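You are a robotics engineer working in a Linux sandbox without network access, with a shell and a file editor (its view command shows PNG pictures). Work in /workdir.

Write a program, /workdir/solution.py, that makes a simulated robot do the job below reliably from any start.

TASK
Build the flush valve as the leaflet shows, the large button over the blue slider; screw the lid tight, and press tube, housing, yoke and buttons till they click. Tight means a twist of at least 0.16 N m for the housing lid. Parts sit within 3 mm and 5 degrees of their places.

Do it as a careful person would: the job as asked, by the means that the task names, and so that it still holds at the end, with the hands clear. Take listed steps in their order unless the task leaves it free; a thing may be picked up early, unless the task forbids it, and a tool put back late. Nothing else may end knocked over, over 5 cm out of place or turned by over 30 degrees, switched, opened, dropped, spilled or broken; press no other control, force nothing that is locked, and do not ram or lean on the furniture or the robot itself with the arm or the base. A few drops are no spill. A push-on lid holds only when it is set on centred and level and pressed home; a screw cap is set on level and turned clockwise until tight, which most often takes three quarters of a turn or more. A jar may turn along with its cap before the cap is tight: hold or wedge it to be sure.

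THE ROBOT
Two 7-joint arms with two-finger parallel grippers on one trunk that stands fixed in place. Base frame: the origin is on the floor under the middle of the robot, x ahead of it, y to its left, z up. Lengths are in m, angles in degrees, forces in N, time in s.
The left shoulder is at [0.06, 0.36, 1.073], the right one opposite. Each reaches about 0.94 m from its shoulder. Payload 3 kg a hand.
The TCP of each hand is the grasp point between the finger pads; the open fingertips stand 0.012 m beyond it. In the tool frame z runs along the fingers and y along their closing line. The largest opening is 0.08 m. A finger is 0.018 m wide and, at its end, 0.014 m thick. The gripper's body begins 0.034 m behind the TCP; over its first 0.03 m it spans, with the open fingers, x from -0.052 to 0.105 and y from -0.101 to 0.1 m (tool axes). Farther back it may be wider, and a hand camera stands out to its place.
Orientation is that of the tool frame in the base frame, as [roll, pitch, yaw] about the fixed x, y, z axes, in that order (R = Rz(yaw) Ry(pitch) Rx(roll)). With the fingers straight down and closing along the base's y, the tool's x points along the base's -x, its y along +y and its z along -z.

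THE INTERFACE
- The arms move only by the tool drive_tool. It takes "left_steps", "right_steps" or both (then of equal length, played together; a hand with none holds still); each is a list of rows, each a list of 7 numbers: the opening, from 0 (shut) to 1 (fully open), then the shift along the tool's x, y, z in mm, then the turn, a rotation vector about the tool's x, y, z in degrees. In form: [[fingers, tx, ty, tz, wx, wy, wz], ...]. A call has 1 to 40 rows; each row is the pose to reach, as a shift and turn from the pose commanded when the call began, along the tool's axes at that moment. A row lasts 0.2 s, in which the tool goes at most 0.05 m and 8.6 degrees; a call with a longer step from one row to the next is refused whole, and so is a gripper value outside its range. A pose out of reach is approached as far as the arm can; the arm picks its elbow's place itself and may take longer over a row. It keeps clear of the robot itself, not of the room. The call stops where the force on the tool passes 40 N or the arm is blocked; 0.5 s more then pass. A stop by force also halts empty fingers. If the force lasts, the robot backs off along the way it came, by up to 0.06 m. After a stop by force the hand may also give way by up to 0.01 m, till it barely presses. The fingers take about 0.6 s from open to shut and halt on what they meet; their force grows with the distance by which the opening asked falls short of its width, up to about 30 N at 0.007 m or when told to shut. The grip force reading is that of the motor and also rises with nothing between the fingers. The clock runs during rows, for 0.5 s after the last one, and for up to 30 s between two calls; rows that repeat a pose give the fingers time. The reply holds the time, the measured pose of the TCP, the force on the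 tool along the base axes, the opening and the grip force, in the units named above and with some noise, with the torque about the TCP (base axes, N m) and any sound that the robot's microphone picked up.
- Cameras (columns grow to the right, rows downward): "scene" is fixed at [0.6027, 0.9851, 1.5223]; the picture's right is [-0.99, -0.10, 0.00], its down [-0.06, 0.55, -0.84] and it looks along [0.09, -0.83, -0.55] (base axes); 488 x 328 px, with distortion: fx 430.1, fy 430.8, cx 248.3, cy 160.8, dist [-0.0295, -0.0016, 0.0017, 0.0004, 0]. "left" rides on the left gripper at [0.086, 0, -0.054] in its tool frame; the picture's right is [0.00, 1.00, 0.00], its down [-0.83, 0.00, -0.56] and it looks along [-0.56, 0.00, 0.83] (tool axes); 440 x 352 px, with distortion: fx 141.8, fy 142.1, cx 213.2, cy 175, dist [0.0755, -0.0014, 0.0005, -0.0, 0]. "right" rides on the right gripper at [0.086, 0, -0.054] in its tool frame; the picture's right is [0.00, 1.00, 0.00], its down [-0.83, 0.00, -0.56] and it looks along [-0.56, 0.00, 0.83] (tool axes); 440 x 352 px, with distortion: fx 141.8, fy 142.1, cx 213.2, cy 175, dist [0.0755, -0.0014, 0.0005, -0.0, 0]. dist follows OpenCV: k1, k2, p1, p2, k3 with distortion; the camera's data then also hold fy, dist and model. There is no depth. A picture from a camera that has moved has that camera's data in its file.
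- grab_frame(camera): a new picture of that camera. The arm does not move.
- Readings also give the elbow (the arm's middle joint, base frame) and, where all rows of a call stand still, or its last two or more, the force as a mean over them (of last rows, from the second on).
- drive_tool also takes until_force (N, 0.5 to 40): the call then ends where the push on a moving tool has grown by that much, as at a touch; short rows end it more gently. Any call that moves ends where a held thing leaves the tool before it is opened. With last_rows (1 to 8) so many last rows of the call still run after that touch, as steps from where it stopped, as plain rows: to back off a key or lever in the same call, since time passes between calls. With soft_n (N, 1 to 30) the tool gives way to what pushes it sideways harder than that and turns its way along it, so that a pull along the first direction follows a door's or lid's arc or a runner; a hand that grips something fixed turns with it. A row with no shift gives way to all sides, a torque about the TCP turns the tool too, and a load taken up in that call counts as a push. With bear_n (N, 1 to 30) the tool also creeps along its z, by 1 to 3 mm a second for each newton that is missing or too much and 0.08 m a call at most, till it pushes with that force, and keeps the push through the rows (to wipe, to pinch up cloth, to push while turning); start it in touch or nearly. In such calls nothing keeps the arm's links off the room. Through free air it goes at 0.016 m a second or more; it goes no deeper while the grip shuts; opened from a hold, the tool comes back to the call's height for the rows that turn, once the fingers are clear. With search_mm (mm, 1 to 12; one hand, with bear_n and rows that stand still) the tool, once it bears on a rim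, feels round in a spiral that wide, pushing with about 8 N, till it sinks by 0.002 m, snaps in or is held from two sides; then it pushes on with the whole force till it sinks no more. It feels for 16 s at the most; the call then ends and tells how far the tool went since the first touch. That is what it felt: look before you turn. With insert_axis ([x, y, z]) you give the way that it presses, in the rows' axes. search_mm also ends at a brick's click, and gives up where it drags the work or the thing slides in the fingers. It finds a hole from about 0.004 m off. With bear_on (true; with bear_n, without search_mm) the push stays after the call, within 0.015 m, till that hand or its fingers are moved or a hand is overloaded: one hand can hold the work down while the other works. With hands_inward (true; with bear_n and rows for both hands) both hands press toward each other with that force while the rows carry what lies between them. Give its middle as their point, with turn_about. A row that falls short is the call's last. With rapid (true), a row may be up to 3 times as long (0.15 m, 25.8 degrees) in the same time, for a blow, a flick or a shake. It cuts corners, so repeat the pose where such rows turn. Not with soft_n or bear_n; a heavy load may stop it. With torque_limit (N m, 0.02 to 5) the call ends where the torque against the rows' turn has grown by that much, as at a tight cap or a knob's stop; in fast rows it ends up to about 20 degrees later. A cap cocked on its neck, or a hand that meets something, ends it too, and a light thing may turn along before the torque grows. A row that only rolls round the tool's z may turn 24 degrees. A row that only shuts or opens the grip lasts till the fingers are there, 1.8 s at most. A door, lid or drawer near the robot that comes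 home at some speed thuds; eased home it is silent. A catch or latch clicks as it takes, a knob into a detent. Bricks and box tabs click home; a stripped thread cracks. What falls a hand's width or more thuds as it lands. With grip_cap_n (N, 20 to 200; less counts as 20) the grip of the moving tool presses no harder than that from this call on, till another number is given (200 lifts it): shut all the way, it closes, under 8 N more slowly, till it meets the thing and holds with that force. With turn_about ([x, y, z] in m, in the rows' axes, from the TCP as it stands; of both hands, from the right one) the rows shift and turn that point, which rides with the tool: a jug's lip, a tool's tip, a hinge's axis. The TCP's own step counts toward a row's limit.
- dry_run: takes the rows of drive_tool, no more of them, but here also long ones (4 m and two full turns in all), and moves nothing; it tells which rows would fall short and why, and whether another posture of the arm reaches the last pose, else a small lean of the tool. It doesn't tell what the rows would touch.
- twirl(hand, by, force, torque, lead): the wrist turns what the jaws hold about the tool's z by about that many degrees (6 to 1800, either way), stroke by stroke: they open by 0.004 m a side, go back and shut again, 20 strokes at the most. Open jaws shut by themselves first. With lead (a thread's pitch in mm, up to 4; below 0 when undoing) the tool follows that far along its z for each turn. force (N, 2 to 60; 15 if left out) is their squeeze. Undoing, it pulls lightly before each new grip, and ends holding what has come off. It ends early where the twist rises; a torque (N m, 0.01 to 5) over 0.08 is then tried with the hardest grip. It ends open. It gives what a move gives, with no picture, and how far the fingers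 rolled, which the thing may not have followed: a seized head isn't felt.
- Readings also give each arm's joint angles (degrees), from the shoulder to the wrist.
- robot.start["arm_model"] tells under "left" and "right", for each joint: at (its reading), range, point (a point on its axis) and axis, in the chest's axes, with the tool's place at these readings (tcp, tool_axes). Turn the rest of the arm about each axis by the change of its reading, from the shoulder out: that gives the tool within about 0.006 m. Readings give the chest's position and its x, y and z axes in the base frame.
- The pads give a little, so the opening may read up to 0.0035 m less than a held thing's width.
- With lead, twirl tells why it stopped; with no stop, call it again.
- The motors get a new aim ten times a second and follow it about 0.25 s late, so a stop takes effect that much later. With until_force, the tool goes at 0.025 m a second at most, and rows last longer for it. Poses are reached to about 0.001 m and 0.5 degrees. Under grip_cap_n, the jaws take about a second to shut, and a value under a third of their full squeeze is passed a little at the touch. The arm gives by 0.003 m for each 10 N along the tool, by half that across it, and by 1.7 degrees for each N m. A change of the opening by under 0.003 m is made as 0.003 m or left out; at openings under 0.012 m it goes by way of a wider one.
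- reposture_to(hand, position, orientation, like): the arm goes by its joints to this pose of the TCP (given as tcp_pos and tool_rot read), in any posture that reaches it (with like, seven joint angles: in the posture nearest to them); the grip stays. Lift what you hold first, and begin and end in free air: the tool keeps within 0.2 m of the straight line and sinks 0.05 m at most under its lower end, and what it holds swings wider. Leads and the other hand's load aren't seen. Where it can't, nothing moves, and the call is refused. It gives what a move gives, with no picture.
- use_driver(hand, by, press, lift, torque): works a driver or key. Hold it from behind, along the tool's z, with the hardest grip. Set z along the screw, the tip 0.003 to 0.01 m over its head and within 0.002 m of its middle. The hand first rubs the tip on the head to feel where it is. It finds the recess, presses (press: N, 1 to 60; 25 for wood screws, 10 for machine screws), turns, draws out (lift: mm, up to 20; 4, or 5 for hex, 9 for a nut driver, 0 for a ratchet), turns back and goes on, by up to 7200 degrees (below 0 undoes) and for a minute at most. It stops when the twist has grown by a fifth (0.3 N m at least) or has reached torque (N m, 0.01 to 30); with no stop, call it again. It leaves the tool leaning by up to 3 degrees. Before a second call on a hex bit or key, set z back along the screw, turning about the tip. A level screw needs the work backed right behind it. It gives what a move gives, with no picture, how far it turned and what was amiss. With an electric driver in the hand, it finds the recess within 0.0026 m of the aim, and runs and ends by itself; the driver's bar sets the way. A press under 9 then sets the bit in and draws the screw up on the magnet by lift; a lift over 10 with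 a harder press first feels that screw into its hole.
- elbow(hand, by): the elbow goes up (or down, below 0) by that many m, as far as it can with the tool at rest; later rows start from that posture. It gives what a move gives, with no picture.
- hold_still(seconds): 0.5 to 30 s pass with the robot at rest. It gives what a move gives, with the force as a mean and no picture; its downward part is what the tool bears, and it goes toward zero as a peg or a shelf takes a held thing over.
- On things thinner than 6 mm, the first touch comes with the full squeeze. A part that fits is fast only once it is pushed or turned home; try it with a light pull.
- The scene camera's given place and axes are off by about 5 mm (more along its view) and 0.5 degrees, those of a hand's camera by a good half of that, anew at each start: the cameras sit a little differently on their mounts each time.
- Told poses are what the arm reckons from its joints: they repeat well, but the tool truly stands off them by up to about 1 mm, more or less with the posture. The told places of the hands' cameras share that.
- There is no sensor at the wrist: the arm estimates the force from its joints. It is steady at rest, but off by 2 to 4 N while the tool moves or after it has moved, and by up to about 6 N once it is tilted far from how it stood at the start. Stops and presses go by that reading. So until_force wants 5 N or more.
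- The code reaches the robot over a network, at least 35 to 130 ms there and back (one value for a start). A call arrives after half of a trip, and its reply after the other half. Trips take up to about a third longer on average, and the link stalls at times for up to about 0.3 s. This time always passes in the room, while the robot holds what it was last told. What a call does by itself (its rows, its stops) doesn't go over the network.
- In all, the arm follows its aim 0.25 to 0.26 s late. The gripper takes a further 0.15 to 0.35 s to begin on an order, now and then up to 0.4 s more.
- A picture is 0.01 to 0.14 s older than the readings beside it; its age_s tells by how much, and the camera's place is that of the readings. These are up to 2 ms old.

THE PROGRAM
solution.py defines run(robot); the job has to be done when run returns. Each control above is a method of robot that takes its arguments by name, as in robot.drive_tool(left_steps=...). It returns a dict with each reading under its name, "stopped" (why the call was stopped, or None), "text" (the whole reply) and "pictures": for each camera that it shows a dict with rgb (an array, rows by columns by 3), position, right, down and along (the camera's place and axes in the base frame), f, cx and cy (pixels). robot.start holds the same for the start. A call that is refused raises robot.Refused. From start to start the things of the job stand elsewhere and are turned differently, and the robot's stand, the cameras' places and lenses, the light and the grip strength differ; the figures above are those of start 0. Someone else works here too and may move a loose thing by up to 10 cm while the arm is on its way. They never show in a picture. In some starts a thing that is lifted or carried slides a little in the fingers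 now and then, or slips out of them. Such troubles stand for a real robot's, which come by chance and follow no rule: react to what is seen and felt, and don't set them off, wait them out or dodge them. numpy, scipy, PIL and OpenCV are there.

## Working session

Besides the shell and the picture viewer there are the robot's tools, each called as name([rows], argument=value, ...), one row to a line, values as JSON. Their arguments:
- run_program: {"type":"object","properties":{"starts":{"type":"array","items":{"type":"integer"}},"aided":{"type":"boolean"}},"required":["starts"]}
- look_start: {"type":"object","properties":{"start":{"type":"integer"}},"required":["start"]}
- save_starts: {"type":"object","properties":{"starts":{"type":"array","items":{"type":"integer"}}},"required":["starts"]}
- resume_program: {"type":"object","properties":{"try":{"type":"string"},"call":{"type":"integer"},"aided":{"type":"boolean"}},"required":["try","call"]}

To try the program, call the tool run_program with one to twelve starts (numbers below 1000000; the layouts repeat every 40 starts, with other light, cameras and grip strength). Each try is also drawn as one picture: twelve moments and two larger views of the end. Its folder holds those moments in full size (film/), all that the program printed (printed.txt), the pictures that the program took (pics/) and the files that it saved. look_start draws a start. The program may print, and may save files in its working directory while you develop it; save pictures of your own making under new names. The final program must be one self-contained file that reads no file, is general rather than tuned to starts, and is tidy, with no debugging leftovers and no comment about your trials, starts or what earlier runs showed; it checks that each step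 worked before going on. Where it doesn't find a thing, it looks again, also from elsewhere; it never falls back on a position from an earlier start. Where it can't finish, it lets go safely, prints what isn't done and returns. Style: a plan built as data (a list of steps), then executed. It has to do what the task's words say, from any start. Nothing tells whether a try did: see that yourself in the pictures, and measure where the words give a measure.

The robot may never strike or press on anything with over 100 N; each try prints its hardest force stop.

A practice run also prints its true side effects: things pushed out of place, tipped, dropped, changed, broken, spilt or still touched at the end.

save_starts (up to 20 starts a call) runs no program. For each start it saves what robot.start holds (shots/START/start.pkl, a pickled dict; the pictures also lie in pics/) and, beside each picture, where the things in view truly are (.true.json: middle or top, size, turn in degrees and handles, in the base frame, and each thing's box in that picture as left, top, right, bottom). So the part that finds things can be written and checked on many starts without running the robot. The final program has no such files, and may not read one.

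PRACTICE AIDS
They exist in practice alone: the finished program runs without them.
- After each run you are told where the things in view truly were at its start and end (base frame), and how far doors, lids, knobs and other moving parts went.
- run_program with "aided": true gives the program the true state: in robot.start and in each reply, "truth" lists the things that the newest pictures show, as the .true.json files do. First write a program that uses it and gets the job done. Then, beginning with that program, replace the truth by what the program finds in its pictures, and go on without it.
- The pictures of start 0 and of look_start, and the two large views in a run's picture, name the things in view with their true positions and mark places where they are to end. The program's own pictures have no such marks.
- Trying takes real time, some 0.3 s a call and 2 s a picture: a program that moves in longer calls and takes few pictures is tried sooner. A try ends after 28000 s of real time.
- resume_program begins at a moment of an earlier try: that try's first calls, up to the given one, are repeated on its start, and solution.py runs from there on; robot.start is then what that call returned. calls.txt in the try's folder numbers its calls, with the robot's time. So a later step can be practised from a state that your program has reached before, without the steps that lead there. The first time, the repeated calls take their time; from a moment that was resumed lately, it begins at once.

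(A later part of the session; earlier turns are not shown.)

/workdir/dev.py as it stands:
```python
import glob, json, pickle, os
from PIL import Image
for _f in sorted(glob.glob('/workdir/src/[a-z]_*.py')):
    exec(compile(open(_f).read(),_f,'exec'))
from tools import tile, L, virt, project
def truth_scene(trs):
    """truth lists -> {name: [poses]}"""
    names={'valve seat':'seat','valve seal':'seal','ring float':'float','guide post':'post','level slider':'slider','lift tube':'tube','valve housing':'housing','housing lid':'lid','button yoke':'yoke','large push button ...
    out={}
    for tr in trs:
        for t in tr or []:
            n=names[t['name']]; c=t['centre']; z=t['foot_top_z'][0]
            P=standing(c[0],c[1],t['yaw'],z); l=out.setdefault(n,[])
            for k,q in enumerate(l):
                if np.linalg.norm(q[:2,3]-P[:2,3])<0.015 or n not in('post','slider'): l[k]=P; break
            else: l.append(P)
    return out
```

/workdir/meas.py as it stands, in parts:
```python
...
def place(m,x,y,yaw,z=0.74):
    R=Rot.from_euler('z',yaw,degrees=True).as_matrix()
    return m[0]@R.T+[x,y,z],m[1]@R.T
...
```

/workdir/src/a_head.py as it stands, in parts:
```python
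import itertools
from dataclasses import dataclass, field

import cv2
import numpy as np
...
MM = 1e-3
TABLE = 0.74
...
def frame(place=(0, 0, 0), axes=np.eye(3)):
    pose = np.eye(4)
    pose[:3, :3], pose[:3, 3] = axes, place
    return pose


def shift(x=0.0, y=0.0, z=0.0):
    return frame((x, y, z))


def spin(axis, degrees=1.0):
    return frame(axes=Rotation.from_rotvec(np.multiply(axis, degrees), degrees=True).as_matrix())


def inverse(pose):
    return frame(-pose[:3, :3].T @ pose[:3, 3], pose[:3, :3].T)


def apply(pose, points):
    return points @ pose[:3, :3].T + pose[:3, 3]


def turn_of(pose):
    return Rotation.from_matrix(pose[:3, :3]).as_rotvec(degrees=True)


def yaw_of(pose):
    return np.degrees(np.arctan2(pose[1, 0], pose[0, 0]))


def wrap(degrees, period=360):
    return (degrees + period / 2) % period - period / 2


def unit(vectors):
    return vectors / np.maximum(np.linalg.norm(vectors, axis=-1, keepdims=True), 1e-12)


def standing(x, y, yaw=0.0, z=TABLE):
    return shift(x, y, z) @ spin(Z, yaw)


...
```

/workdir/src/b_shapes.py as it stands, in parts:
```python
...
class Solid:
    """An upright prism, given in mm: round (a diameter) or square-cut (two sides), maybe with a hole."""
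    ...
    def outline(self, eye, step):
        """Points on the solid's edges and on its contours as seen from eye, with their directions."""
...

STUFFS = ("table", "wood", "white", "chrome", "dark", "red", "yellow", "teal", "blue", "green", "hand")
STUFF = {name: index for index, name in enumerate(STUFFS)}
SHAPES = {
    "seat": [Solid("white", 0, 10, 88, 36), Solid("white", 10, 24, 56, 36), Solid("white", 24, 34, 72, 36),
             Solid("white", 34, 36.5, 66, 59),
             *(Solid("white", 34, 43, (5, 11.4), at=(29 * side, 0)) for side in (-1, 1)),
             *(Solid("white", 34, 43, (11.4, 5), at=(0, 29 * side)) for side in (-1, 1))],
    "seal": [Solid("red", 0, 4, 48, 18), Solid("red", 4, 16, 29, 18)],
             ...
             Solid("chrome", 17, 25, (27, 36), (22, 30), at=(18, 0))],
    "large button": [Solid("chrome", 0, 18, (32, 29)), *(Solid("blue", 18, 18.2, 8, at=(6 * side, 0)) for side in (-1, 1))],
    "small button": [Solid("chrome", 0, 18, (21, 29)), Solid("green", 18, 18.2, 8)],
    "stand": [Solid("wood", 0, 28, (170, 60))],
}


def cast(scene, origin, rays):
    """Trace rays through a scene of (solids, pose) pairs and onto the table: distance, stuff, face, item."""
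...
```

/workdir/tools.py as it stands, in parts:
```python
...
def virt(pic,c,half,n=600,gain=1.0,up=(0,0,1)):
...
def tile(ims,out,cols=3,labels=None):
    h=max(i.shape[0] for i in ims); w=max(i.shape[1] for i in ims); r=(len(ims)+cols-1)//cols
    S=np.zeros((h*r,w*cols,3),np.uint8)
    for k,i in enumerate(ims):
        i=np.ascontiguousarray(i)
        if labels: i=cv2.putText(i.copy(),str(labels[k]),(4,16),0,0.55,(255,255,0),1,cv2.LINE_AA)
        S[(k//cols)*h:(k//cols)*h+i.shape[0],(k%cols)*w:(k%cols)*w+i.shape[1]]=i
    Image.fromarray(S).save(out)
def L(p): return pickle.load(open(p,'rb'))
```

View /workdir/tmp/a.png

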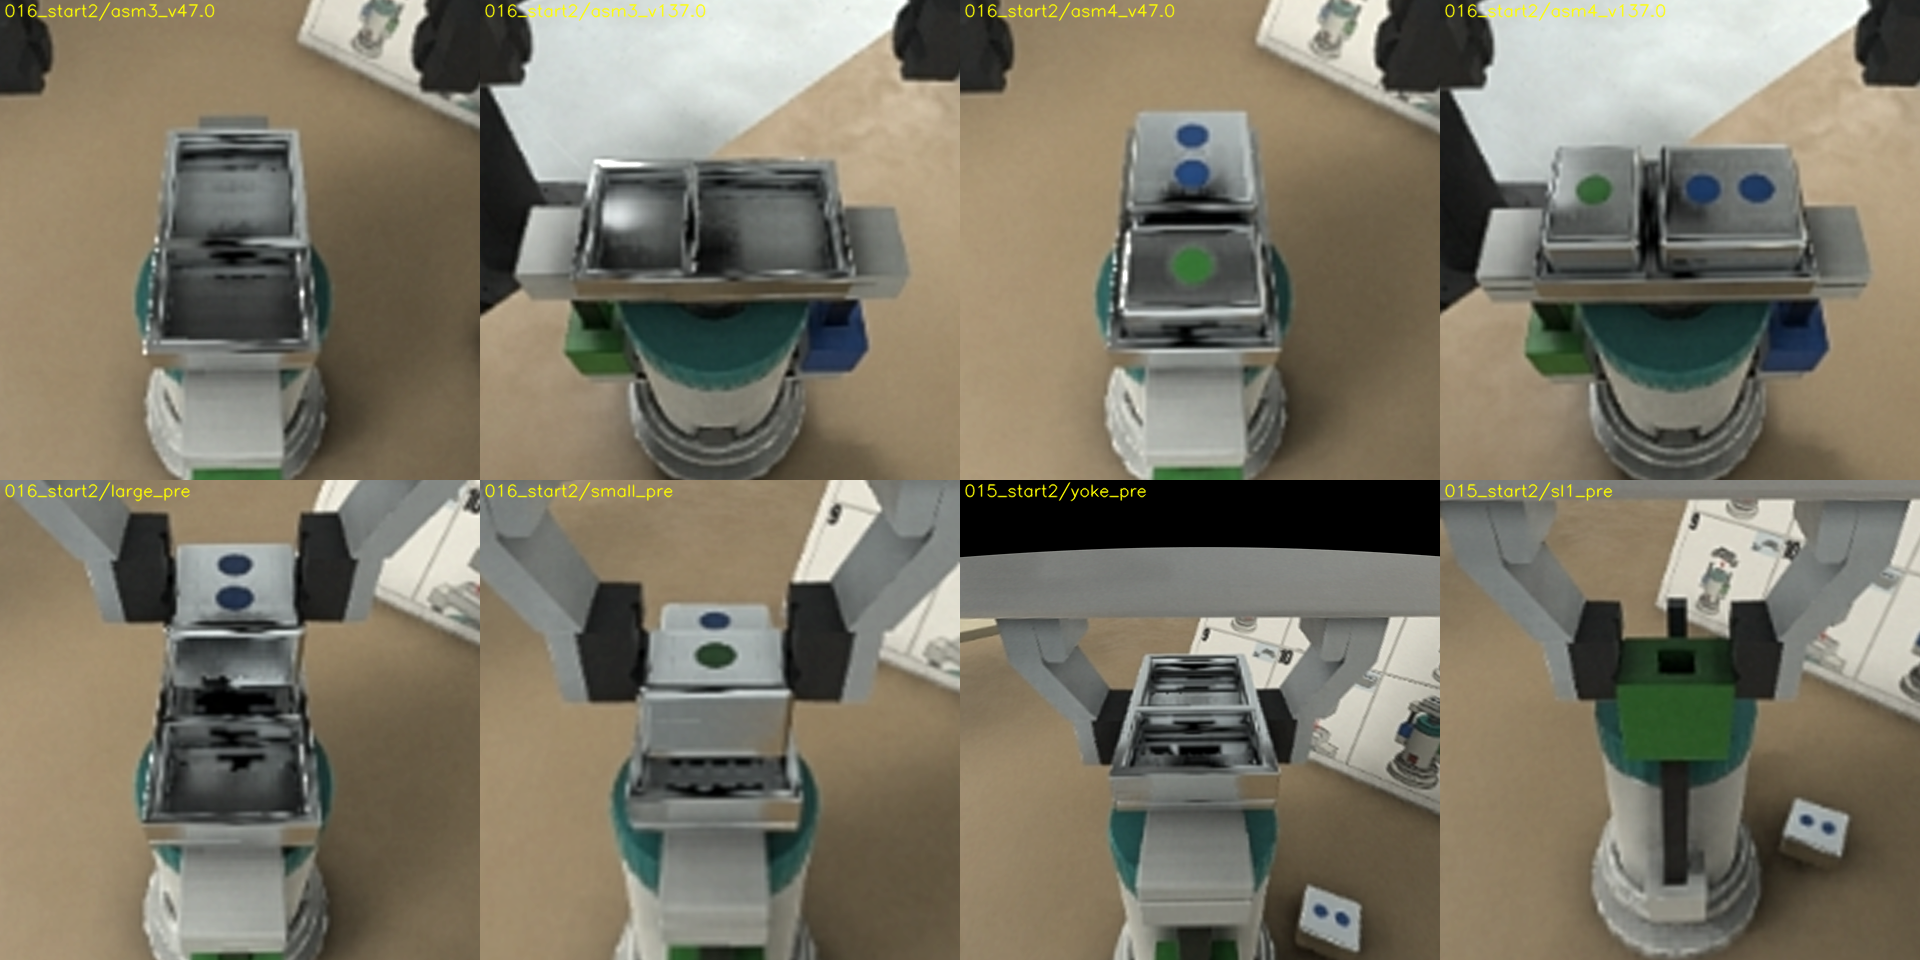

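```bash
cd /workdir && cat > src/c_view.py <<'EOF'


# ---------------------------------------------------------------- pictures

def fingers(width):
    """The fingers and the palm in the tool frame, a little enlarged: what hides things from the hand's camera."""
    half = width / MM / 2
    return [Solid("hand", -130, -31, (52, 212)),
            *(Solid("hand", low, high, (wide, thick), at=(0, side * (half + inner + thick / 2)))
              for side in (-1, 1)
              for low, high, wide, inner, thick in ((-11, 14, 22, -1, 17), (-22, -6, 24, 1, 22), (-40, -16, 28, 3, 28)))]


class Camera:
    """What holds for all pictures of one hand's camera: the error of its mount and the colour of the table in it."""

    def __init__(self):
        self.error, self.tables = np.eye(4), []

    @property
    def table(self):
        return np.median(self.tables, 0)


class View:
    """One picture of a hand's camera."""

    def __init__(self, picture, camera, tool, width):
        self.camera, self.tool, self.hand = camera, tool, (fingers(width), tool)
        self.rgb = cv2.GaussianBlur(np.asarray(picture["rgb"], np.float32), (0, 0), 0.6)
        left, _, right = np.linalg.svd(np.array([picture["right"], picture["down"], picture["along"]]).T)
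        self.told = frame(picture["position"], left @ right)
        self.focus = np.array([picture["f"], picture.get("fy", picture["f"])])
        self.middle = np.array([picture["cx"], picture["cy"]])
        self.dist = np.array(picture.get("dist", np.zeros(5)), float)
        self.size = np.array(self.rgb.shape[1::-1])
        self._shares = None

    @property
    def pose(self):
        return self.told @ self.camera.error

    @property
    def eye(self):
        return self.pose[:3, 3]

    def _distort(self, x, y):
        k1, k2, p1, p2, k3 = self.dist
        r2 = np.minimum(x * x + y * y, 9)
        gain = 1 + r2 * (k1 + r2 * (k2 + r2 * k3))
        return np.stack([x * gain + 2 * p1 * x * y + p2 * (r2 + 2 * x * x),
                         y * gain + 2 * p2 * x * y + p1 * (r2 + 2 * y * y)], -1)

    def project(self, points):
        seen = apply(inverse(self.pose), points)
        depth = np.maximum(seen[..., 2], 1e-3)
        return self._distort(seen[..., 0] / depth, seen[..., 1] / depth) * self.focus + self.middle

    def rays(self, pixels):
        flat = cv2.undistortPoints(((pixels - self.middle) / self.focus).reshape(-1, 1, 2), np.eye(3), self.dist)[:, 0]
        return unit(np.column_stack([flat, np.ones(len(flat))])) @ self.pose[:3, :3].T

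    def inside(self, pixels, margin=2):
        return np.all((pixels > margin) & (pixels < self.size - 1 - margin), axis=-1)

    @staticmethod
    def sample(image, pixels, how=cv2.INTER_LINEAR):
        """Values of an image at a grid (rows by columns by 2) of pixels."""
        return cv2.remap(image, pixels.astype(np.float32), None, how)

    def table_colour(self):
        """The commonest colour of the work area in this picture."""
        points = np.stack(np.meshgrid(np.arange(0.54, 0.85, 0.006), np.arange(-0.5, 0.35, 0.006), [TABLE]), -1)
        points = points.reshape(-1, 3)
        pixels = self.project(points)
        free = self.inside(pixels) & (cast([self.hand], self.eye, unit(points - self.eye))[3] < 0)
        colours = self.sample(self.rgb, pixels[free][None])[0] + 1
        level = colours.mean(1, keepdims=True)
        tints = colours / level
        tint = np.median(tints, 0)
        for reach in (0.1, 0.05, 0.03):
            tint = np.mean(tints[np.argsort(np.linalg.norm(tints - tint, axis=1))[:int(len(tints) * (0.4 + 4 * reach))]], 0)
        return tint * np.median(level)
EOF
cat >> dev.py <<'EOF'
def rpy(r): return Rotation.from_euler('xyz',r,degrees=True).as_matrix()
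def load_survey(run):
    d=L(f'/workdir/runs/{run}/survey.pkl'); cams={'left':Camera(),'right':Camera()}
    views=[View(v['pic'],cams[v['hand']],frame(v['tcp'],rpy(v['rot'])),0.08) for v in d['views']]
    for v in views: v.camera.tables.append(v.table_colour())
    T=truth_scene(d['truth'])
    def blueness(P):
        c=[]
        for v in views:
            u=v.project(apply(P,np.array([[0,0.009,0.024],[0,-0.009,0.024]])))
            if v.inside(u).all() and u[:,1].max()<215: q=v.sample(v.rgb,u[None])[0].mean(0); c.append(q[2]/q[1])
        return np.median(c)
    s=sorted(T.pop('slider'),key=blueness); T['green slider']=[s[0]]; T['blue slider']=[s[1]]
    return views,T
def load_pkl(f,cam,hand=None):
    d=L(f'/workdir/runs/{f}.pkl'); p=np.array(d['pic']['position'])
    if hand is None: hand=min(('left','right'),key=lambda h:np.linalg.norm(p-d['last'][h+'_tcp_pos']))
    l=d['last']; v=View(d['pic'],cam,frame(l[hand+'_tcp_pos'],rpy(l[hand+'_tool_rot'])),l[hand+'_grip_width']); v.truth=truth_scene([d.get('truth')]); v.which=hand
    return v
EOF
cat > t1.py <<'EOF'
from dev import *
S={}
for s in range(12):
    views,T=load_survey(f'017_start{s}')
    print(s,[np.round(np.array(v.camera.tables)[[0,1,2,3]]).astype(int).tolist() for v in (views[0],views[-1])])
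    scene=[(SHAPES[n],P) for n,l in T.items() if n in SHAPES for P in l]
    for v in views:
        px=np.stack(np.meshgrid(np.arange(440.),np.arange(290.)),-1).reshape(-1,2); r=v.rays(px)
        far,stuff,face,item=cast(scene+[v.hand],v.eye,r)
        P=v.eye+r*np.minimum(far,10)[:,None]
        lab=(stuff*3+face); lab[(stuff==0)&~((P[:,0]>0.52)&(P[:,0]<0.85)&(abs(P[:,1]+0.07)<0.42))]=99
        lab=lab.reshape(290,440).astype(np.uint8); k=np.ones((5,5),np.uint8)
        core=cv2.erode(lab,k)==cv2.dilate(lab,k)
        F=(v.rgb[:290]+1)/v.camera.table
        for l in np.unique(lab[core]):
            if l<30:
                f=F[core&(lab==l)]; S.setdefault(l,[]).append(f[np.random.permutation(len(f))[:300]])
im=np.full((900,900,3),255,np.uint8)
cols=[(150,110,60),(255,140,0),(120,120,120),(200,0,200),(0,0,0),(255,0,0),(220,200,0),(0,160,160),(0,0,255),(0,180,0)]
for l in sorted(S,reverse=True):
    f=np.concatenate(S[l]); m=f.mean(1); t=f/m[:,None]; a=t[:,0]-t[:,1]; b=t[:,2]-(t[:,0]+t[:,1])/2
    q=lambda x:np.percentile(x,[5,50,95]).round(2)
    print(STUFFS[l//3],l%3,len(f),'rgb',np.median(f,0).round(2),'L',q(m),'a',q(a),'b',q(b))
    for i in np.random.permutation(len(a))[:2500]: cv2.circle(im,(int(450+a[i]*280),int(500-b[i]*280)),1,cols[l//3],-1)
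Image.fromarray(im).save('tmp/a.png')
EOF
python3 t1.py
```

```text
0 [[[99, 87, 70], [91, 79, 62], [91, 79, 63], [109, 96, 77]], [[82, 71, 57], [96, 83, 67], [97, 85, 70], [93, 81, 66]]]
1 [[[89, 76, 59], [93, 79, 60], [91, 78, 59], [95, 81, 63]], [[87, 73, 54], [88, 73, 54], [107, 90, 69], [101, 84, 63]]]
2 [[[96, 85, 68], [113, 101, 80], [106, 94, 75], [112, 100, 81]], [[90, 80, 62], [93, 82, 63], [120, 107, 85], [105, 93, 73]]]
3 [[[100, 85, 65], [90, 75, 57], [82, 69, 52], [106, 90, 70]], [[79, 67, 50], [90, 76, 57], [100, 85, 65], [100, 85, 65]]]
4 [[[75, 67, 52], [83, 74, 57], [89, 80, 62], [86, 77, 60]], [[69, 56, 41], [82, 67, 48], [79, 65, 48], [82, 67, 49]]]
5 [[[100, 90, 70], [103, 92, 71], [103, 92, 72], [99, 89, 70]], [[85, 75, 57], [97, 85, 65], [106, 93, 72], [101, 89, 68]]]
6 [[[84, 72, 53], [97, 83, 62], [99, 84, 63], [105, 90, 68]], [[104, 90, 71], [105, 91, 72], [110, 96, 77], [112, 97, 78]]]
7 [[[92, 80, 61], [87, 75, 56], [97, 83, 63], [106, 91, 70]], [[83, 72, 56], [96, 83, 64], [102, 89, 71], [89, 78, 61]]]
8 [[[91, 83, 67], [101, 91, 73], [90, 81, 65], [100, 91, 74]], [[81, 74, 62], [87, 80, 66], [89, 82, 70], [96, 89, 75]]]
9 [[[100, 88, 67], [99, 87, 66], [91, 79, 60], [108, 95, 73]], [[110, 96, 74], [120, 104, 80], [137, 119, 93], [130, 113, 89]]]
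10 [[[74, 65, 49], [79, 69, 51], [80, 70, 52], [81, 71, 54]], [[72, 70, 55], [76, 73, 58], [86, 83, 67], [93, 90, 72]]]
11 [[[96, 87, 70], [98, 88, 71], [101, 91, 73], [107, 96, 79]], [[84, 76, 62], [92, 82, 67], [107, 97, 81], [105, 95, 79]]]
green 2 204 rgb [0.16 0.39 0.19] L [0.05 0.25 0.91] a [-1.94 -0.98 -0.59] b [-0.92 -0.34 -0.03]
green 1 4603 rgb [0.31 0.62 0.34] L [0.26 0.43 0.74] a [-0.89 -0.78 -0.22] b [-0.48 -0.29 -0.09]
green 0 3139 rgb [0.62 1.22 0.83] L [0.47 0.89 1.18] a [-0.85 -0.68 -0.28] b [-0.25 -0.1   0.05]
blue 2 272 rgb [0.12 0.23 0.59] L [0.13 0.3  1.08] a [-0.53 -0.39 -0.19] b [0.91 1.3  2.  ]
blue 1 4693 rgb [0.22 0.38 0.75] L [0.3  0.46 0.93] a [-0.44 -0.37 -0.14] b [0.5  1.06 1.2 ]
blue 0 3528 rgb [0.51 0.88 1.72] L [0.58 1.05 1.32] a [-0.43 -0.34 -0.07] b [0.26 1.01 1.2 ]
teal 1 1513 rgb [0.24 0.54 0.62] L [0.32 0.47 1.18] a [-0.72 -0.65 -0.36] b [0.19 0.49 0.56]
teal 0 11526 rgb [0.44 1.03 1.27] L [0.73 0.91 1.3 ] a [-0.69 -0.64 -0.4 ] b [0.43 0.59 0.63]
yellow 2 4166 rgb [0.44 0.33 0.04] L [0.17 0.27 0.84] a [0.11 0.36 0.56] b [-1.38 -1.25 -0.75]
yellow 1 8868 rgb [0.82 0.72 0.23] L [0.43 0.59 0.87] a [0.09 0.17 0.21] b [-1.06 -0.92 -0.56]
yellow 0 5815 rgb [1.62 1.55 0.76] L [0.82 1.31 1.48] a [0.02 0.06 0.12] b [-0.84 -0.64 -0.24]
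red 2 851 rgb [0.25 0.07 0.07] L [0.06 0.13 0.77] a [0.48 1.27 1.9 ] b [-1.03 -0.66 -0.3 ]
red 1 367 rgb [0.67 0.22 0.18] L [0.21 0.36 0.78] a [0.71 1.28 1.72] b [-1.   -0.71 -0.31]
red 0 11625 rgb [1.1  0.51 0.53] L [0.33 0.72 0.92] a [0.41 0.86 1.14] b [-0.63 -0.4  -0.18]
dark 2 8803 rgb [0.14 0.18 0.23] L [0.05 0.18 0.88] a [-0.3  -0.17 -0.04] b [0.14 0.37 0.52]
dark 1 24737 rgb [0.5  0.56 0.67] L [0.27 0.58 0.82] a [-0.15 -0.12  0.07] b [-0.09  0.27  0.33]
dark 0 1643 rgb [0.39 0.43 0.5 ] L [0.08 0.44 1.02] a [-0.21 -0.1   0.11] b [-0.17  0.25  0.42]
chrome 2 142 rgb [0.63 0.76 0.95] L [0.47 0.78 1.27] a [-0.18 -0.16 -0.13] b [0.3  0.32 0.35]
chrome 1 5247 rgb [0.75 0.76 0.75] L [0.53 0.76 1.3 ] a [-0.15 -0.    0.03] b [-0.08 -0.02  0.32]
chrome 0 20824 rgb [0.86 1.01 1.26] L [0.69 1.04 1.57] a [-0.17 -0.15 -0.09] b [0.2  0.32 0.36]
white 2 28554 rgb [0.47 0.54 0.63] L [0.26 0.55 1.11] a [-0.15 -0.12 -0.05] b [0.08 0.23 0.28]
white 1 30005 rgb [1.   1.12 1.31] L [0.66 1.14 1.6 ] a [-0.12 -0.1  -0.07] b [0.14 0.22 0.26]
white 0 31320 rgb [1.17 1.34 1.63] L [0.54 1.38 1.78] a [-0.14 -0.12 -0.1 ] b [0.22 0.27 0.29]
wood 1 14318 rgb [0.68 0.58 0.45] L [0.4  0.57 0.79] a [0.11 0.17 0.24] b [-0.42 -0.31 -0.18]
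wood 0 27786 rgb [0.9  0.81 0.71] L [0.56 0.8  1.08] a [0.08 0.11 0.15] b [-0.25 -0.18 -0.12]
table 0 43200 rgb [1.03 1.03 1.03] L [0.72 1.03 1.31] a [-0.03 -0.    0.02] b [-0.03  0.    0.07]
```

View /workdir/tmp/a.png

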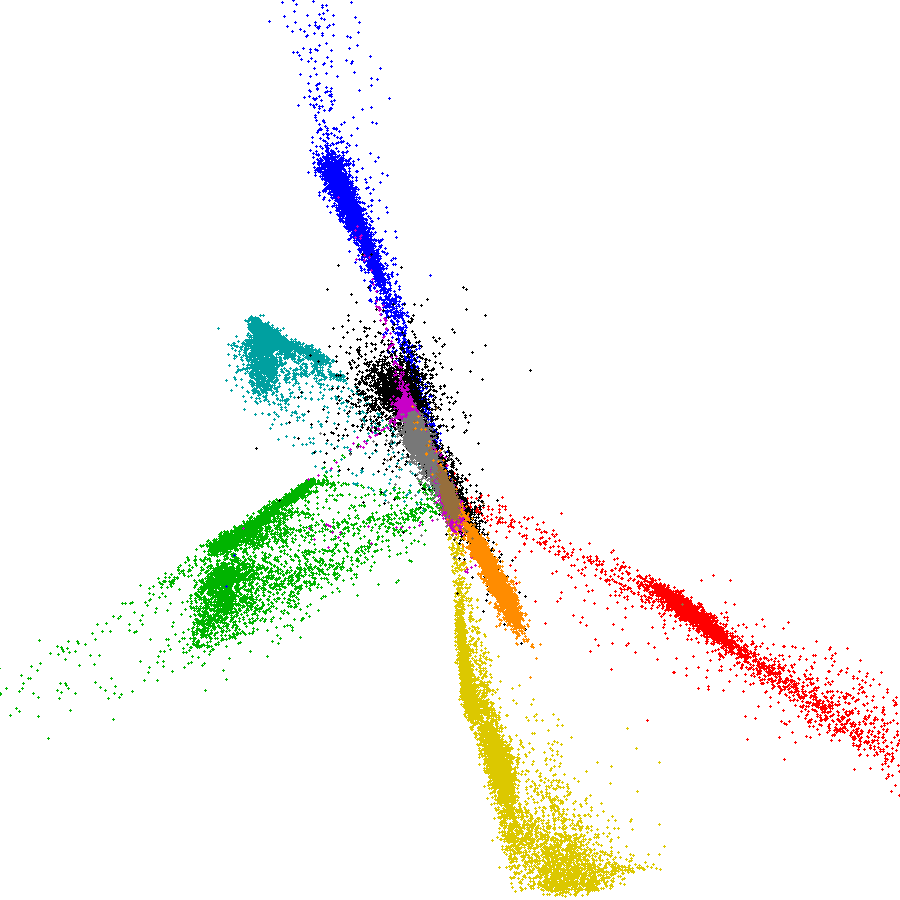

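```bash
cd /workdir && python3 - <<'EOF'
s=open('src/c_view.py').read()
s=s.replace("        self._shares = None\n","")
s+='''
    @cached_property
    def colours(self):
        return opponent((self.rgb + 1) / self.camera.table).astype(np.float32)

    @cached_property
    def shares(self):
        """For each stuff a map of the pixels that look like it; the map of "hand" marks those that the hand leaves free."""
        level, tint = self.colours[..., 0], self.colours[..., 1:] / self.colours[..., :1] / CHROMA
        names = list(TINTS)
        nearest = np.argmin([((tint - TINTS[name]) ** 2).sum(-1) for name in names], 0)
        looks = {name: nearest == index for index, name in enumerate(names)}
        looks["chrome"] = looks["white"]
        looks["dark"] = looks["white"] & (level < 0.85) | (looks["table"] | looks["wood"]) & (level < 0.45)
        looks["paper"] = ~(looks["table"] & (tint[..., 1] < 0.08) | looks["wood"])
        pixels = np.stack(np.meshgrid(*map(np.arange, self.size)), -1)[::2, ::2]
        free = cast([self.hand], self.eye, self.rays(pixels.reshape(-1, 2)))[3] < 0
        looks["hand"] = cv2.resize(free.reshape(pixels.shape[:2]).astype(np.uint8), tuple(self.size)) > 0
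        return {name: (mask & looks["hand"]).astype(np.float32) for name, mask in looks.items()}
'''
s=s.replace('''def fingers(width):''','''# Colours are taken relative to the table's, which takes out the light and the camera's colour cast.
COLOURS = {"table": (0.85, 0.85, 0.85), "wood": (0.9, 0.81, 0.71), "white": (1.25, 1.43, 1.74),
           "chrome": (0.9, 1.05, 1.3), "dark": (0.45, 0.5, 0.6), "red": (1.1, 0.5, 0.5),
           "yellow": (1.62, 1.55, 0.76), "teal": (0.44, 1.03, 1.27), "blue": (0.51, 0.88, 1.72),
           "green": (0.62, 1.22, 0.83), "paper": (1.4, 1.55, 1.75), "hand": (0.4, 0.4, 0.5)}
TINTS = {"table": (0, 0.02), "wood": (0.12, -0.2), "white": (-0.12, 0.25), "red": (0.7, -0.35),
         "yellow": (0.07, -0.65), "teal": (-0.6, 0.55), "blue": (-0.3, 0.85), "green": (-0.55, -0.05)}
FACE_SHADES = np.array([1, 0.65, 0.4])
CHROMA = 2.0


def opponent(rgb):
    red, green, blue = np.moveaxis(np.asarray(rgb), -1, 0)
    return np.stack([(red + green + blue) / 3, CHROMA * (red - green), CHROMA * (blue - (red + green) / 2)], -1)


def fingers(width):''')
open('src/c_view.py','w').write(s)
s=open('src/b_shapes.py').read()
s=s.replace('"green", "hand")','"green", "paper", "hand")')
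s=s.replace('''    "stand": [Solid("wood", 0, 28, (170, 60))],
''','''    "stand": [Solid("wood", 0, 28, (170, 60))],
    "leaflet": [Solid("paper", 0, 1, (420, 60), at=(0, 30))],
''')
open('src/b_shapes.py','w').write(s)
s=open('src/a_head.py').read()
s=s.replace("from dataclasses import dataclass, field\n","from dataclasses import dataclass, field\nfrom functools import cached_property\n")
open('src/a_head.py','w').write(s)
EOF
cat > src/d_find.py <<'EOF'


# ---------------------------------------------------------------- finding things

class Survey:
    """Several pictures merged into maps of the work area, one for each height and stuff."""
    CELL = 2 * MM

    def __init__(self, views, low=(0.46, -0.66), high=(1.12, 0.5)):
        self.views, self.layers = views, {}
        self.grid = np.stack(np.meshgrid(*(np.arange(a, b, self.CELL) for a, b in zip(low, high)), [0]), -1)[:, :, 0]

    def layer(self, stuff, level):
        """The share of the pictures that show this stuff at each place, level cells above the table."""
        if level not in self.layers:
            points = self.grid + Z * (TABLE + level * self.CELL)
            sums = dict.fromkeys(self.views[0].shares, 0)
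            for view in self.views:
                pixels = view.project(points)
                weight = np.float32(np.maximum(unit(view.eye - points)[..., 2], 0) ** 4)
                for name, share in view.shares.items():
                    sums[name] = sums[name] + weight * view.sample(share, pixels)
            self.layers[level] = {name: (total / (sums["hand"] + 0.01)) ** 2 for name, total in sums.items()}
        return self.layers[level][stuff]

    def match(self, name, pose):
        """How well each place looks like the top of the part in this pose, with nothing of its kind around it."""
        reach = int(radius_of(name, pose) / self.CELL) + 6
        across = np.arange(-reach, reach + 1) * self.CELL
        origins = np.stack(np.meshgrid(across, across, [TABLE + 1]), -1).reshape(-1, 3)
        far, stuff, _, item = (values.reshape(len(across), -1) for values in
                               cast([(SHAPES[name], pose)], origins, np.tile(-Z, (len(origins), 1))))
        level = 2 * np.round((1 - far) / self.CELL / 2).astype(int)
        main = np.bincount(stuff[item == 0]).argmax()
        gap, nearest = ndimage.distance_transform_edt(~ndimage.binary_fill_holes(item == 0), return_indices=True)
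        stuffs = np.unique(stuff[item == 0])
        terms = [(kind, level, (item == 0) & (stuff == kind), 1 / len(stuffs)) for kind in stuffs]
        terms.append((main, level[tuple(nearest)], (gap > 1) & (gap < 5), -1))
        score = 0
        for kind, levels, mask, weight in terms:
            for height in np.unique(levels[mask]):
                kernel = np.float32((mask & (levels == height)) * weight / mask.sum())
                score = score + cv2.filter2D(self.layer(STUFFS[kind], height), -1, kernel)
        return score

    def find(self, name, rest, yaws, allowed=True):
        """The best (score, pose) of a part that lies like rest, turned by one of yaws, at an allowed place."""
        best = (-np.inf, None)
        for yaw in yaws:
            pose = standing(0, 0, yaw) @ rest
            score = np.where(allowed, self.match(name, pose), -1)
            cell = np.unravel_index(score.argmax(), score.shape)
            if score[cell] > best[0]:
                best = (score[cell], frame(self.grid[cell]) @ pose)
        return best


def points_of(name, pose, step=4 * MM):
    return apply(pose, np.concatenate([solid.outline(10 * X, step)[0] for solid in SHAPES[name]]))


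def radius_of(name, pose):
    return np.linalg.norm(points_of(name, pose)[:, :2], axis=1).max()
EOF
cat > t2.py <<'EOF'
from dev import *
import time,sys
for s in range(12):
    views,T=load_survey(f'017_start{s}'); t=time.time()
    S=Survey(views); out=[]
    for n,yaws in [('stand',range(0,180,6)),('seat',[0]),('housing',range(0,180,10)),('yoke',range(0,180,10)),('seal',[0]),('float',[0]),('lid',[0]),('blue slider',range(0,180,15)),('green slider',range(0,180,15)),('large button',range(0,180,15)),('small button',range(0,180,15)),('tube',[0]),('post',[0]),('leaflet',range(-125,-55,5))]:
        rest=shift(z={'tube':0.016,'post':0.008}.get(n,0))
        sc,P=S.find(n,rest,yaws)
        if n not in T: out.append(f'{n[:7]} {sc:.2f} ?'); continue
        Ts=[Q@shift(y=-0.0965) if n=='leaflet' else Q for Q in T[n]]
        Q=min(Ts,key=lambda Q:np.linalg.norm(Q[:2,3]-P[:2,3])); e=np.linalg.norm(Q[:2,3]-P[:2,3])*1000
        far=np.all([np.linalg.norm(S.grid[...,:2]-Q[:2,3],axis=-1)>0.03 for Q in Ts],0)
        sc2,_=S.find(n,rest,yaws,far)
        out.append(f'{n[:7]} {sc:.2f}/{sc2:.2f} {e:.0f}'+(f',{wrap(yaw_of(P)-yaw_of(Q),180):.0f}' if len(yaws)>1 else ''))
    print(s,round(time.time()-t),' | '.join(out),flush=True)
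EOF
python3 t2.py
```

```text
0 14 stand 0.58/0.54 2,0 | seat 0.85/0.34 1 | housing 0.72/0.25 0,-5 | yoke 0.79/0.43 1,0 | seal 0.78/0.05 1 | float 0.56/0.04 2 | lid 0.81/0.11 1 | blue sl 0.65/0.08 3,8 | green s 0.80/0.07 3,1 | large b 0.50/0.50 83,67 | small b 0.50/0.50 103,-1 | tube 0.62/0.49 3 | post 0.58/0.58 725 | leaflet 0.48/0.42 2,0
1 13 stand 0.54/0.50 6,5 | seat 0.75/0.44 1 | housing 0.63/0.26 2,1 | yoke 0.79/0.38 1,4 | seal 0.67/0.09 4 | float 0.61/0.03 2 | lid 0.82/0.13 3 | blue sl 0.56/0.05 3,-4 | green s 0.52/0.05 4,-5 | large b 0.50/0.50 66,65 | small b 0.50/0.50 218,86 | tube 0.43/0.42 3 | post 0.56/0.56 808 | leaflet 0.40/0.36 6,0
2 11 stand 0.57/0.51 5,0 | seat 0.89/0.42 3 | housing 0.77/0.25 2,-1 | yoke 0.90/0.45 4,-3 | seal 0.81/0.06 2 | float 0.76/0.07 4 | lid 0.90/0.12 4 | blue sl 0.78/0.10 3,-5 | green s 0.68/0.05 2,-4 | large b 0.62/0.53 4,7 | small b 0.50/0.50 131,27 | tube 0.66/0.60 1 | post 0.67/0.67 478 | leaflet 0.49/0.42 1,-2
3 11 stand 0.50/0.46 1,0 | seat 0.79/0.42 1 | housing 0.59/0.28 6,-4 | yoke 0.87/0.41 1,2 | seal 0.66/0.07 3 | float 0.60/0.06 7 | lid 0.86/0.11 6 | blue sl 0.65/0.09 1,-1 | green s 0.69/0.05 1,-3 | large b 0.55/0.51 1,0 | small b 0.50/0.50 44,24 | tube 0.66/0.47 4 | post 0.63/0.63 373 | leaflet 0.48/0.42 1,1
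4 13 stand 0.44/0.43 7,12 | seat 0.78/0.41 3 | housing 0.73/0.25 0,-1 | yoke 0.83/0.42 3,-2 | seal 0.78/0.07 1 | float 0.54/0.03 1 | lid 0.87/0.12 0 | blue sl 0.61/0.06 1,-2 | green s 0.63/0.08 1,3 | large b 0.51/0.51 131,65 | small b 0.50/0.50 115,-76 | tube 0.55/0.48 6 | post 0.64/0.64 730 | leaflet 0.46/0.40 2,2
5 14 stand 0.56/0.54 0,0 | seat 0.87/0.35 1 | housing 0.72/0.25 2,2 | yoke 0.87/0.41 3,-3 | seal 0.82/0.05 2 | float 0.74/0.05 3 | lid 0.91/0.12 2 | blue sl 0.76/0.09 1,-2 | green s 0.76/0.06 1,10 | large b 0.58/0.51 0,-6 | small b 0.50/0.50 144,50 | tube 0.66/0.52 4 | post 0.63/0.63 799 | leaflet 0.51/0.43 6,0
6 14 stand 0.58/0.51 3,1 | seat 0.82/0.34 2 | housing 0.64/0.26 2,1 | yoke 0.77/0.43 3,-5 | seal 0.68/0.07 4 | float 0.67/0.07 4 | lid 0.84/0.11 1 | blue sl 0.71/0.06 8,5 | green s 0.68/0.03 5,11 | large b 0.45/0.45 134,-12 | small b 0.50/0.50 110,81 | tube 0.45/0.42 1 | post 0.64/0.64 766 | leaflet 0.46/0.40 3,-1
7 13 stand 0.56/0.50 4,0 | seat 0.82/0.40 1 | housing 0.58/0.29 4,-4 | yoke 0.79/0.39 4,2 | seal 0.83/0.05 1 | float 0.63/0.04 4 | lid 0.85/0.12 4 | blue sl 0.73/0.07 6,-14 | green s 0.60/0.05 5,9 | large b 0.49/0.46 3,0 | small b 0.49/0.49 46,87 | tube 0.61/0.49 3 | post 0.58/0.58 208 | leaflet 0.44/0.39 4,-2
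8 12 stand 0.51/0.45 3,2 | seat 0.83/0.45 2 | housing 0.64/0.25 2,5 | yoke 0.86/0.42 1,-3 | seal 0.79/0.06 3 | float 0.49/0.07 1 | lid 0.82/0.12 4 | blue sl 0.80/0.05 1,-8 | green s 0.81/0.05 1,5 | large b 0.54/0.54 87,69 | small b 0.50/0.50 142,72 | tube 0.70/0.60 3 | post 0.63/0.63 810 | leaflet 0.50/0.43 1,0
9 12 stand 0.53/0.47 2,-2 | seat 0.80/0.45 2 | housing 0.46/0.28 4,-6 | yoke 0.78/0.39 2,4 | seal 0.76/0.06 2 | float 0.78/0.06 1 | lid 0.86/0.11 3 | blue sl 0.57/0.05 5,9 | green s 0.60/0.05 3,-7 | large b 0.50/0.50 120,27 | small b 0.50/0.50 110,-24 | tube 0.50/0.50 204 | post 0.59/0.59 764 | leaflet 0.43/0.40 1,-2
10 12 stand 0.54/0.47 1,0 | seat 0.85/0.37 0 | housing 0.72/0.28 1,-1 | yoke 0.86/0.41 0,4 | seal 0.79/0.07 4 | float 0.51/0.05 6 | lid 0.82/0.11 4 | blue sl 0.72/0.07 2,-11 | green s 0.68/0.08 2,0 | large b 0.58/0.53 1,-2 | small b 0.50/0.49 0,2 | tube 0.61/0.55 1 | post 0.53/0.53 792 | leaflet 0.45/0.41 3,-1
11 11 stand 0.52/0.47 3,3 | seat 0.87/0.44 1 | housing 0.50/0.27 2,-1 | yoke 0.92/0.41 2,1 | seal 0.80/0.06 1 | float 0.51/0.03 2 | lid 0.77/0.11 3 | blue sl 0.70/0.09 3,-3 | green s 0.75/0.12 4,4 | large b 0.57/0.53 1,0 | small b 0.50/0.50 67,9 | tube 0.72/0.57 0 | post 0.62/0.62 690 | leaflet 0.51/0.45 2,0
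```

```bash
cd /workdir && python3 - <<'EOF'
s=open('src/d_find.py').read()
a=s.index("        stuffs = np.unique(stuff[item == 0])"); b=s.index("    def find(self")
s=s[:a]+'''
        def share(kind, mask, levels=level):
            return sum(cv2.filter2D(self.layer(STUFFS[kind], height), -1, np.float32(mask & (levels == height)))
                       for height in np.unique(levels[mask])) / mask.sum()

        score = share(main, (item == 0) & (stuff == main))
        for kind in set(stuff[item == 0]) - {main}:
            score *= 0.7 + 0.3 * share(kind, (item == 0) & (stuff == kind))
        return score - share(main, (gap > 1) & (gap < 5), level[tuple(nearest)])

'''+s[b:]
open('src/d_find.py','w').write(s)
EOF
cat > src/e_fit.py <<'EOF'


# ---------------------------------------------------------------- measuring by edges

ON_TABLE = (0.01, 0.01, 0, 0, 0, 0.2)
MOUNT = (0.003, 0.003, 0.005, 0.008, 0.008, 0.008)


@dataclass
class Body:
    """Parts that move as one. slack: how far it may shift (m) along and turn (rad) about axes, through pivot."""
    parts: dict
    pose: np.ndarray
    slack: tuple = ON_TABLE
    axes: np.ndarray = field(default_factory=lambda: np.eye(3))
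    pivot: np.ndarray = field(default_factory=lambda: np.zeros(3))
    support: dict = field(default_factory=dict)

    def scene(self):
        return [(SHAPES[kind_of(name)], self.pose @ place) for name, place in self.parts.items()]


def kind_of(name):
    return name.split(" #")[0]


def visible_edges(view, solids, pose, scene):
    """Edge points of a part that the view shows, their normals in the picture and the colour step to expect."""
    distance = np.linalg.norm(pose[:3, 3] + pose[:3, 2] * solids[-1].z[1] - view.eye)
    step = np.clip(2.5 * distance / view.focus[0], 1.5 * MM, 4 * MM)
    outlines = [solid.outline(apply(inverse(pose), view.eye), step) for solid in solids]
    points = apply(pose, np.concatenate([each[0] for each in outlines]))
    along = np.concatenate([each[1] for each in outlines]) @ pose[:3, :3].T
    pixels = view.project(points)
    keep = view.inside(pixels, 4)
    offset = points[keep] - view.eye
    keep[keep] = cast(scene, view.eye, unit(offset))[0] > np.linalg.norm(offset, axis=1) - 0.3 * MM
    if not keep.any():
        return None
    points, pixels = points[keep], pixels[keep]
    tangent = view.project(points + along[keep] * step) - pixels
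    normal = unit(tangent)[:, ::-1] * (1, -1)
    _, stuff, face, _ = (values.reshape(2, -1) for values in
                         cast(scene, view.eye, view.rays(pixels + normal * [[[0.7]], [[-0.7]]])))
    colour = opponent([COLOURS[name] for name in STUFFS])[stuff] * FACE_SHADES[face][..., None]
    change = colour[0] - colour[1]
    mirror = (stuff == STUFF["chrome"]) & (face > 0)
    vague = (stuff[0] == stuff[1]) & ((face[0] == 2) == (face[1] == 2)) | mirror.any(0)
    change[vague | (np.linalg.norm(change, axis=1) < 0.15)] = 0
    weight = np.minimum(np.linalg.norm(tangent, axis=1) / 2, 1) * np.where(vague, 0.5, 1) * np.where(mirror.any(0), 0.5, 1)
    weight[(stuff == STUFF["hand"]).any(0)] = 0
    return tuple(each[weight > 0] for each in (points, normal, unit(change), weight))


def seek_edges(view, points, normal, change, reach):
    """How far off, in pixels along the normals, the picture shows these edges, and how clearly (0 to 1)."""
    steps = np.arange(-reach - 1, reach + 1.01, 0.25)
    line = view.project(points)[:, None] + normal[:, None] * steps[:, None]
    side = (normal[:, ::-1] * (1, -1))[:, None]
    profile = sum(view.sample(view.colours, line + k * side, cv2.INTER_CUBIC) for k in (-0.8, 0, 0.8)) / 3
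    slope, steps = profile[:, 4:] - profile[:, :-4], steps[2:-2]
    strength = np.where(change.any(1)[:, None], np.einsum("nsc,nc->ns", slope, change), np.linalg.norm(slope, axis=2))
    before, here, after = strength[:, :-2], strength[:, 1:-1], strength[:, 2:]
    peaks = np.where((here >= before) & (here > after), np.maximum(here, 0), 0)
    pick = np.arange(len(points)), (np.sqrt(peaks) * np.exp(-(steps[1:-1] / reach) ** 2)).argmax(1)
    bend = np.minimum(before[pick] - 2 * here[pick] + after[pick], -1e-9)
    offset = steps[1:-1][pick[1]] + 0.25 * np.clip((before[pick] - after[pick]) / bend / 2, -1, 1)
    return offset, np.clip((peaks[pick] - 0.02) / 0.1, 0, 1)


def fit(views, bodies, others=(), calibrate=False, reaches=(5, 4, 3, 2, 2, 1.5, 1.5)):
    """Move the bodies, and if asked the cameras on their mounts, till the edges lie where the views show them.

    Leaves in each body's support, for each part, the share of its visible edges that were found."""
    cameras = list({id(view.camera): view.camera for view in views}.values()) if calibrate else []
    slack = np.ravel([body.slack for body in bodies] + [MOUNT] * len(cameras))
    moved = np.zeros(len(slack))
    for reach in reaches:
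        scene = [item for body in bodies for item in body.scene()] + list(others)
        rows, found, total = [], {}, {}
        for view, (index, body) in itertools.product(views, enumerate(bodies)):
            for name, (solids, pose) in zip(body.parts, body.scene()):
                edges = visible_edges(view, solids, pose, [*near_sight(view, pose, scene), view.hand])
                if edges is None or not len(edges[0]):
                    continue
                points, normal, change, weight = edges
                offset, clear = seek_edges(view, points, normal, change, reach)
                found[index, name] = found.get((index, name), 0) + weight @ ((np.abs(offset) < 0.9) & (clear > 0.2))
                total[index, name] = total.get((index, name), 0) + weight.sum()
                pull = np.einsum("knc,nc->nk", view.project(points + np.eye(3)[:, None] * 1e-5) - view.project(points), normal) * 1e5
                slopes = np.zeros((len(points), len(bodies) + len(cameras), 2, 3))
                slopes[:, index] = np.stack([pull, np.cross(points - apply(body.pose, body.pivot), pull)], 1) @ body.axes
                if calibrate:
                    slopes[:, len(bodies) + cameras.index(view.camera)] = \
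                        -np.stack([pull, np.cross(points - view.eye, pull)], 1) @ view.pose[:3, :3]
                rows.append(np.column_stack([slopes.reshape(len(points), -1) * slack, offset, weight * clear]))
        for index, body in enumerate(bodies):
            body.support = {name: found.get((index, name), 0) / (total.get((index, name), 0) + 3) for name in body.parts}
        if not rows:
            return
        rows, step = np.concatenate(rows), np.zeros(len(slack))
        slopes, offset, weight = rows[:, :-2], rows[:, -2], rows[:, -1]
        for scale in (reach / 2, reach / 3, reach / 4, reach / 4):
            weighted = slopes.T * weight / (1 + ((offset - slopes @ step) / scale) ** 2)
            step = np.linalg.solve(weighted @ slopes + np.eye(len(slack)), weighted @ offset - moved)
        moved += step
        steps = (step * slack).reshape(-1, 2, 3)
        for body, (slide, twist) in zip(bodies, steps):
            pivot = frame(apply(body.pose, body.pivot), body.axes)
            body.pose = pivot @ frame(slide) @ spin(np.degrees(twist)) @ inverse(pivot) @ body.pose
        for camera, (slide, twist) in zip(cameras, steps[len(bodies):]):
            camera.error = camera.error @ frame(slide) @ spin(np.degrees(twist))


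def near_sight(view, pose, scene):
    """The items of a scene that may stand before or right behind a part at pose."""
    way = unit(pose[:3, 3] - view.eye)
    return [item for item in scene if np.linalg.norm(np.cross(item[1][:3, 3] - view.eye, way)) < 0.13]
EOF
cat >> dev.py <<'EOF'
def overlay(view,bodies,c,half,n=480,gain=1.3,others=(),reach=1.5,raw=None):
    s=6; im=cv2.resize(np.clip(view.rgb*gain,0,255).astype(np.uint8),None,fx=s,fy=s,interpolation=cv2.INTER_CUBIC)
    scene=[i for b in bodies for i in b.scene()]+list(others)
    for b in bodies:
        for solids,pose in b.scene():
            e=visible_edges(view,solids,pose,scene+[view.hand])
            if e is None or not len(e[0]): continue
            off,clear=seek_edges(view,e[0],e[1],e[2],reach)
            for u,nn,o,cl,ch in zip(view.project(e[0]),e[1],off,clear,e[2]):
                col=(255,0,0) if cl<0.2 else (0,255,0) if ch.any() else (0,200,255)
                q=lambda u:(int((u[0]+.5)*s*4-2),int((u[1]+.5)*s*4-2))
                if cl>=0.2: cv2.line(im,q(u),q(u+nn*o),(255,0,255),1,cv2.LINE_AA,2)
                cv2.circle(im,q(u),4,col,-1,cv2.LINE_AA,2)
    P=view.pose
    return virt(dict(rgb=im,position=P[:3,3],right=P[:3,0],down=P[:3,1],along=P[:3,2],dist=view.dist,f=view.focus[0]*s,fy=view.focus[1]*s,cx=(view.middle[0]+.5)*s-.5,cy=(view.middle[1]+.5)*s-.5),c,half,n)
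def camerr(c): return np.round(np.r_[c.error[:3,3]*1000,turn_of(c.error)],2)
STAND={'stand':np.eye(4),'tube':shift(-0.058,0,0.016),'post #1':shift(0.004,0,0.008),'post #2':shift(0.058,0,0.008)}
EOF
cat > t3.py <<'EOF'
from dev import *
import time,sys
E={}
for s in range(12):
    views,T=load_survey(f'017_start{s}'); t=time.time()
    rng=np.random.default_rng(s)
    B={n:Body(STAND if n=='stand' else {n:np.eye(4)},shift(*rng.normal(0,0.002,2))@T[n][0]@spin(Z,rng.normal(0,4))) for n in T if n not in('post','tube','leaflet')}
    fit(views,list(B.values()),calibrate=True)
    out=[]
    for n,b in B.items():
        e=(b.pose-T[n][0])[:2,3]*1000; a=wrap(yaw_of(b.pose)-yaw_of(T[n][0])); E.setdefault(n,[]).append([*e,a,b.support[n]])
    print(s,round(time.time()-t),camerr(views[0].camera),camerr(views[-1].camera),flush=True)
    pickle.dump((B,views[0].camera.error,views[-1].camera.error),open(f'tmp/fit{s}.pkl','wb')) if 0 else None
for n,e in E.items(): e=np.array(e); print(f'{n:14s}',e.mean(0).round(2),e.std(0).round(2),np.abs(e[:,:3]).max(0).round(1),e[:,3].min().round(2))
EOF
python3 t3.py
```

```text
0 4 [-0.85 -0.44  1.59  0.04 -0.08 -0.36] [-1.43 -1.08 -3.05  0.17 -0.14  0.05]
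1 3 [-2.78 -2.26  5.82 -0.1  -0.08  0.36] [ 2.25  1.68 -3.   -0.14  0.4  -0.05]
2 4 [-0.24 -2.25  0.4   0.18 -0.25  0.4 ] [ 0.06  0.87 -3.32  0.01 -0.02 -0.12]
3 4 [ -0.39   0.91 -10.6   -0.02   0.08   0.45] [-0.86  1.01 -1.58 -0.28 -0.22  0.17]
4 3 [-1.08  0.11  1.71 -0.07  0.3  -0.19] [ 0.87  0.62  4.25 -0.33  0.18 -0.41]
5 3 [ 0.42 -1.55  6.    0.32 -0.01  0.08] [ 1.19 -1.24  4.5  -0.3  -0.06  0.01]
6 4 [ 3.14 -2.49  3.29  0.27 -0.1  -0.29] [-0.03 -3.88 -6.68 -0.26 -0.12 -0.25]
7 4 [ 0.39  0.36 -3.02  0.01  0.3   0.17] [ 2.06 -1.29 -4.71 -0.05 -0.02 -0.16]
8 4 [-2.51  0.77  1.36  0.2  -0.15 -0.22] [-0.45  1.63  1.27  0.19  0.03  0.01]
9 4 [-0.57 -2.79 -3.55 -0.07  0.03 -0.21] [-2.86  3.16 -4.02  0.13  0.08 -0.09]
10 4 [ 0.8   2.14 -5.85  0.08  0.05  0.13] [ 1.7   0.64  0.82 -0.14 -0.18 -0.4 ]
11 4 [ 1.41  1.97  0.5  -0.05 -0.04  0.26] [-1.35  1.27 -2.55  0.12 -0.02  0.16]
seat           [-0.13  0.01 -0.52  0.66] [0.97 0.68 1.83 0.04] [2.1 1.4 6.4] 0.57
seal           [0.1  0.23 0.4  0.82] [0.34 0.7  2.6  0.03] [0.7 1.3 5.3] 0.78
float          [0.12 0.01 0.03 0.76] [0.3  0.62 3.01 0.05] [0.5 0.9 6.3] 0.65
housing        [-0.07 -0.19 -0.26  0.76] [0.68 0.68 0.48 0.04] [1.1 1.7 1.2] 0.69
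lid            [ 0.   -0.25 -1.76  0.79] [0.93 0.97 2.68 0.03] [1.8 1.9 5.9] 0.73
yoke           [-0.08 -0.02  0.01  0.77] [1.08 1.22 0.36 0.05] [2.6 2.4 0.8] 0.68
large button   [-0.07 -0.04 -0.23  0.76] [1.06 0.82 0.46 0.07] [2.7 1.3 1.1] 0.59
small button   [0.04 0.05 0.39 0.87] [0.84 1.   0.9  0.03] [2.  1.6 1.5] 0.81
stand          [-0.23 -0.07 -0.2   0.63] [1.16 1.04 0.32 0.05] [3.3 1.8 1. ] 0.55
green slider   [-0.1   0.09 -0.32  0.88] [0.81 1.   0.5  0.03] [2.  1.8 1. ] 0.82
blue slider    [-0.2   0.02 -0.12  0.77] [0.73 0.88 0.98 0.05] [2.  1.6 1.8] 0.69
```

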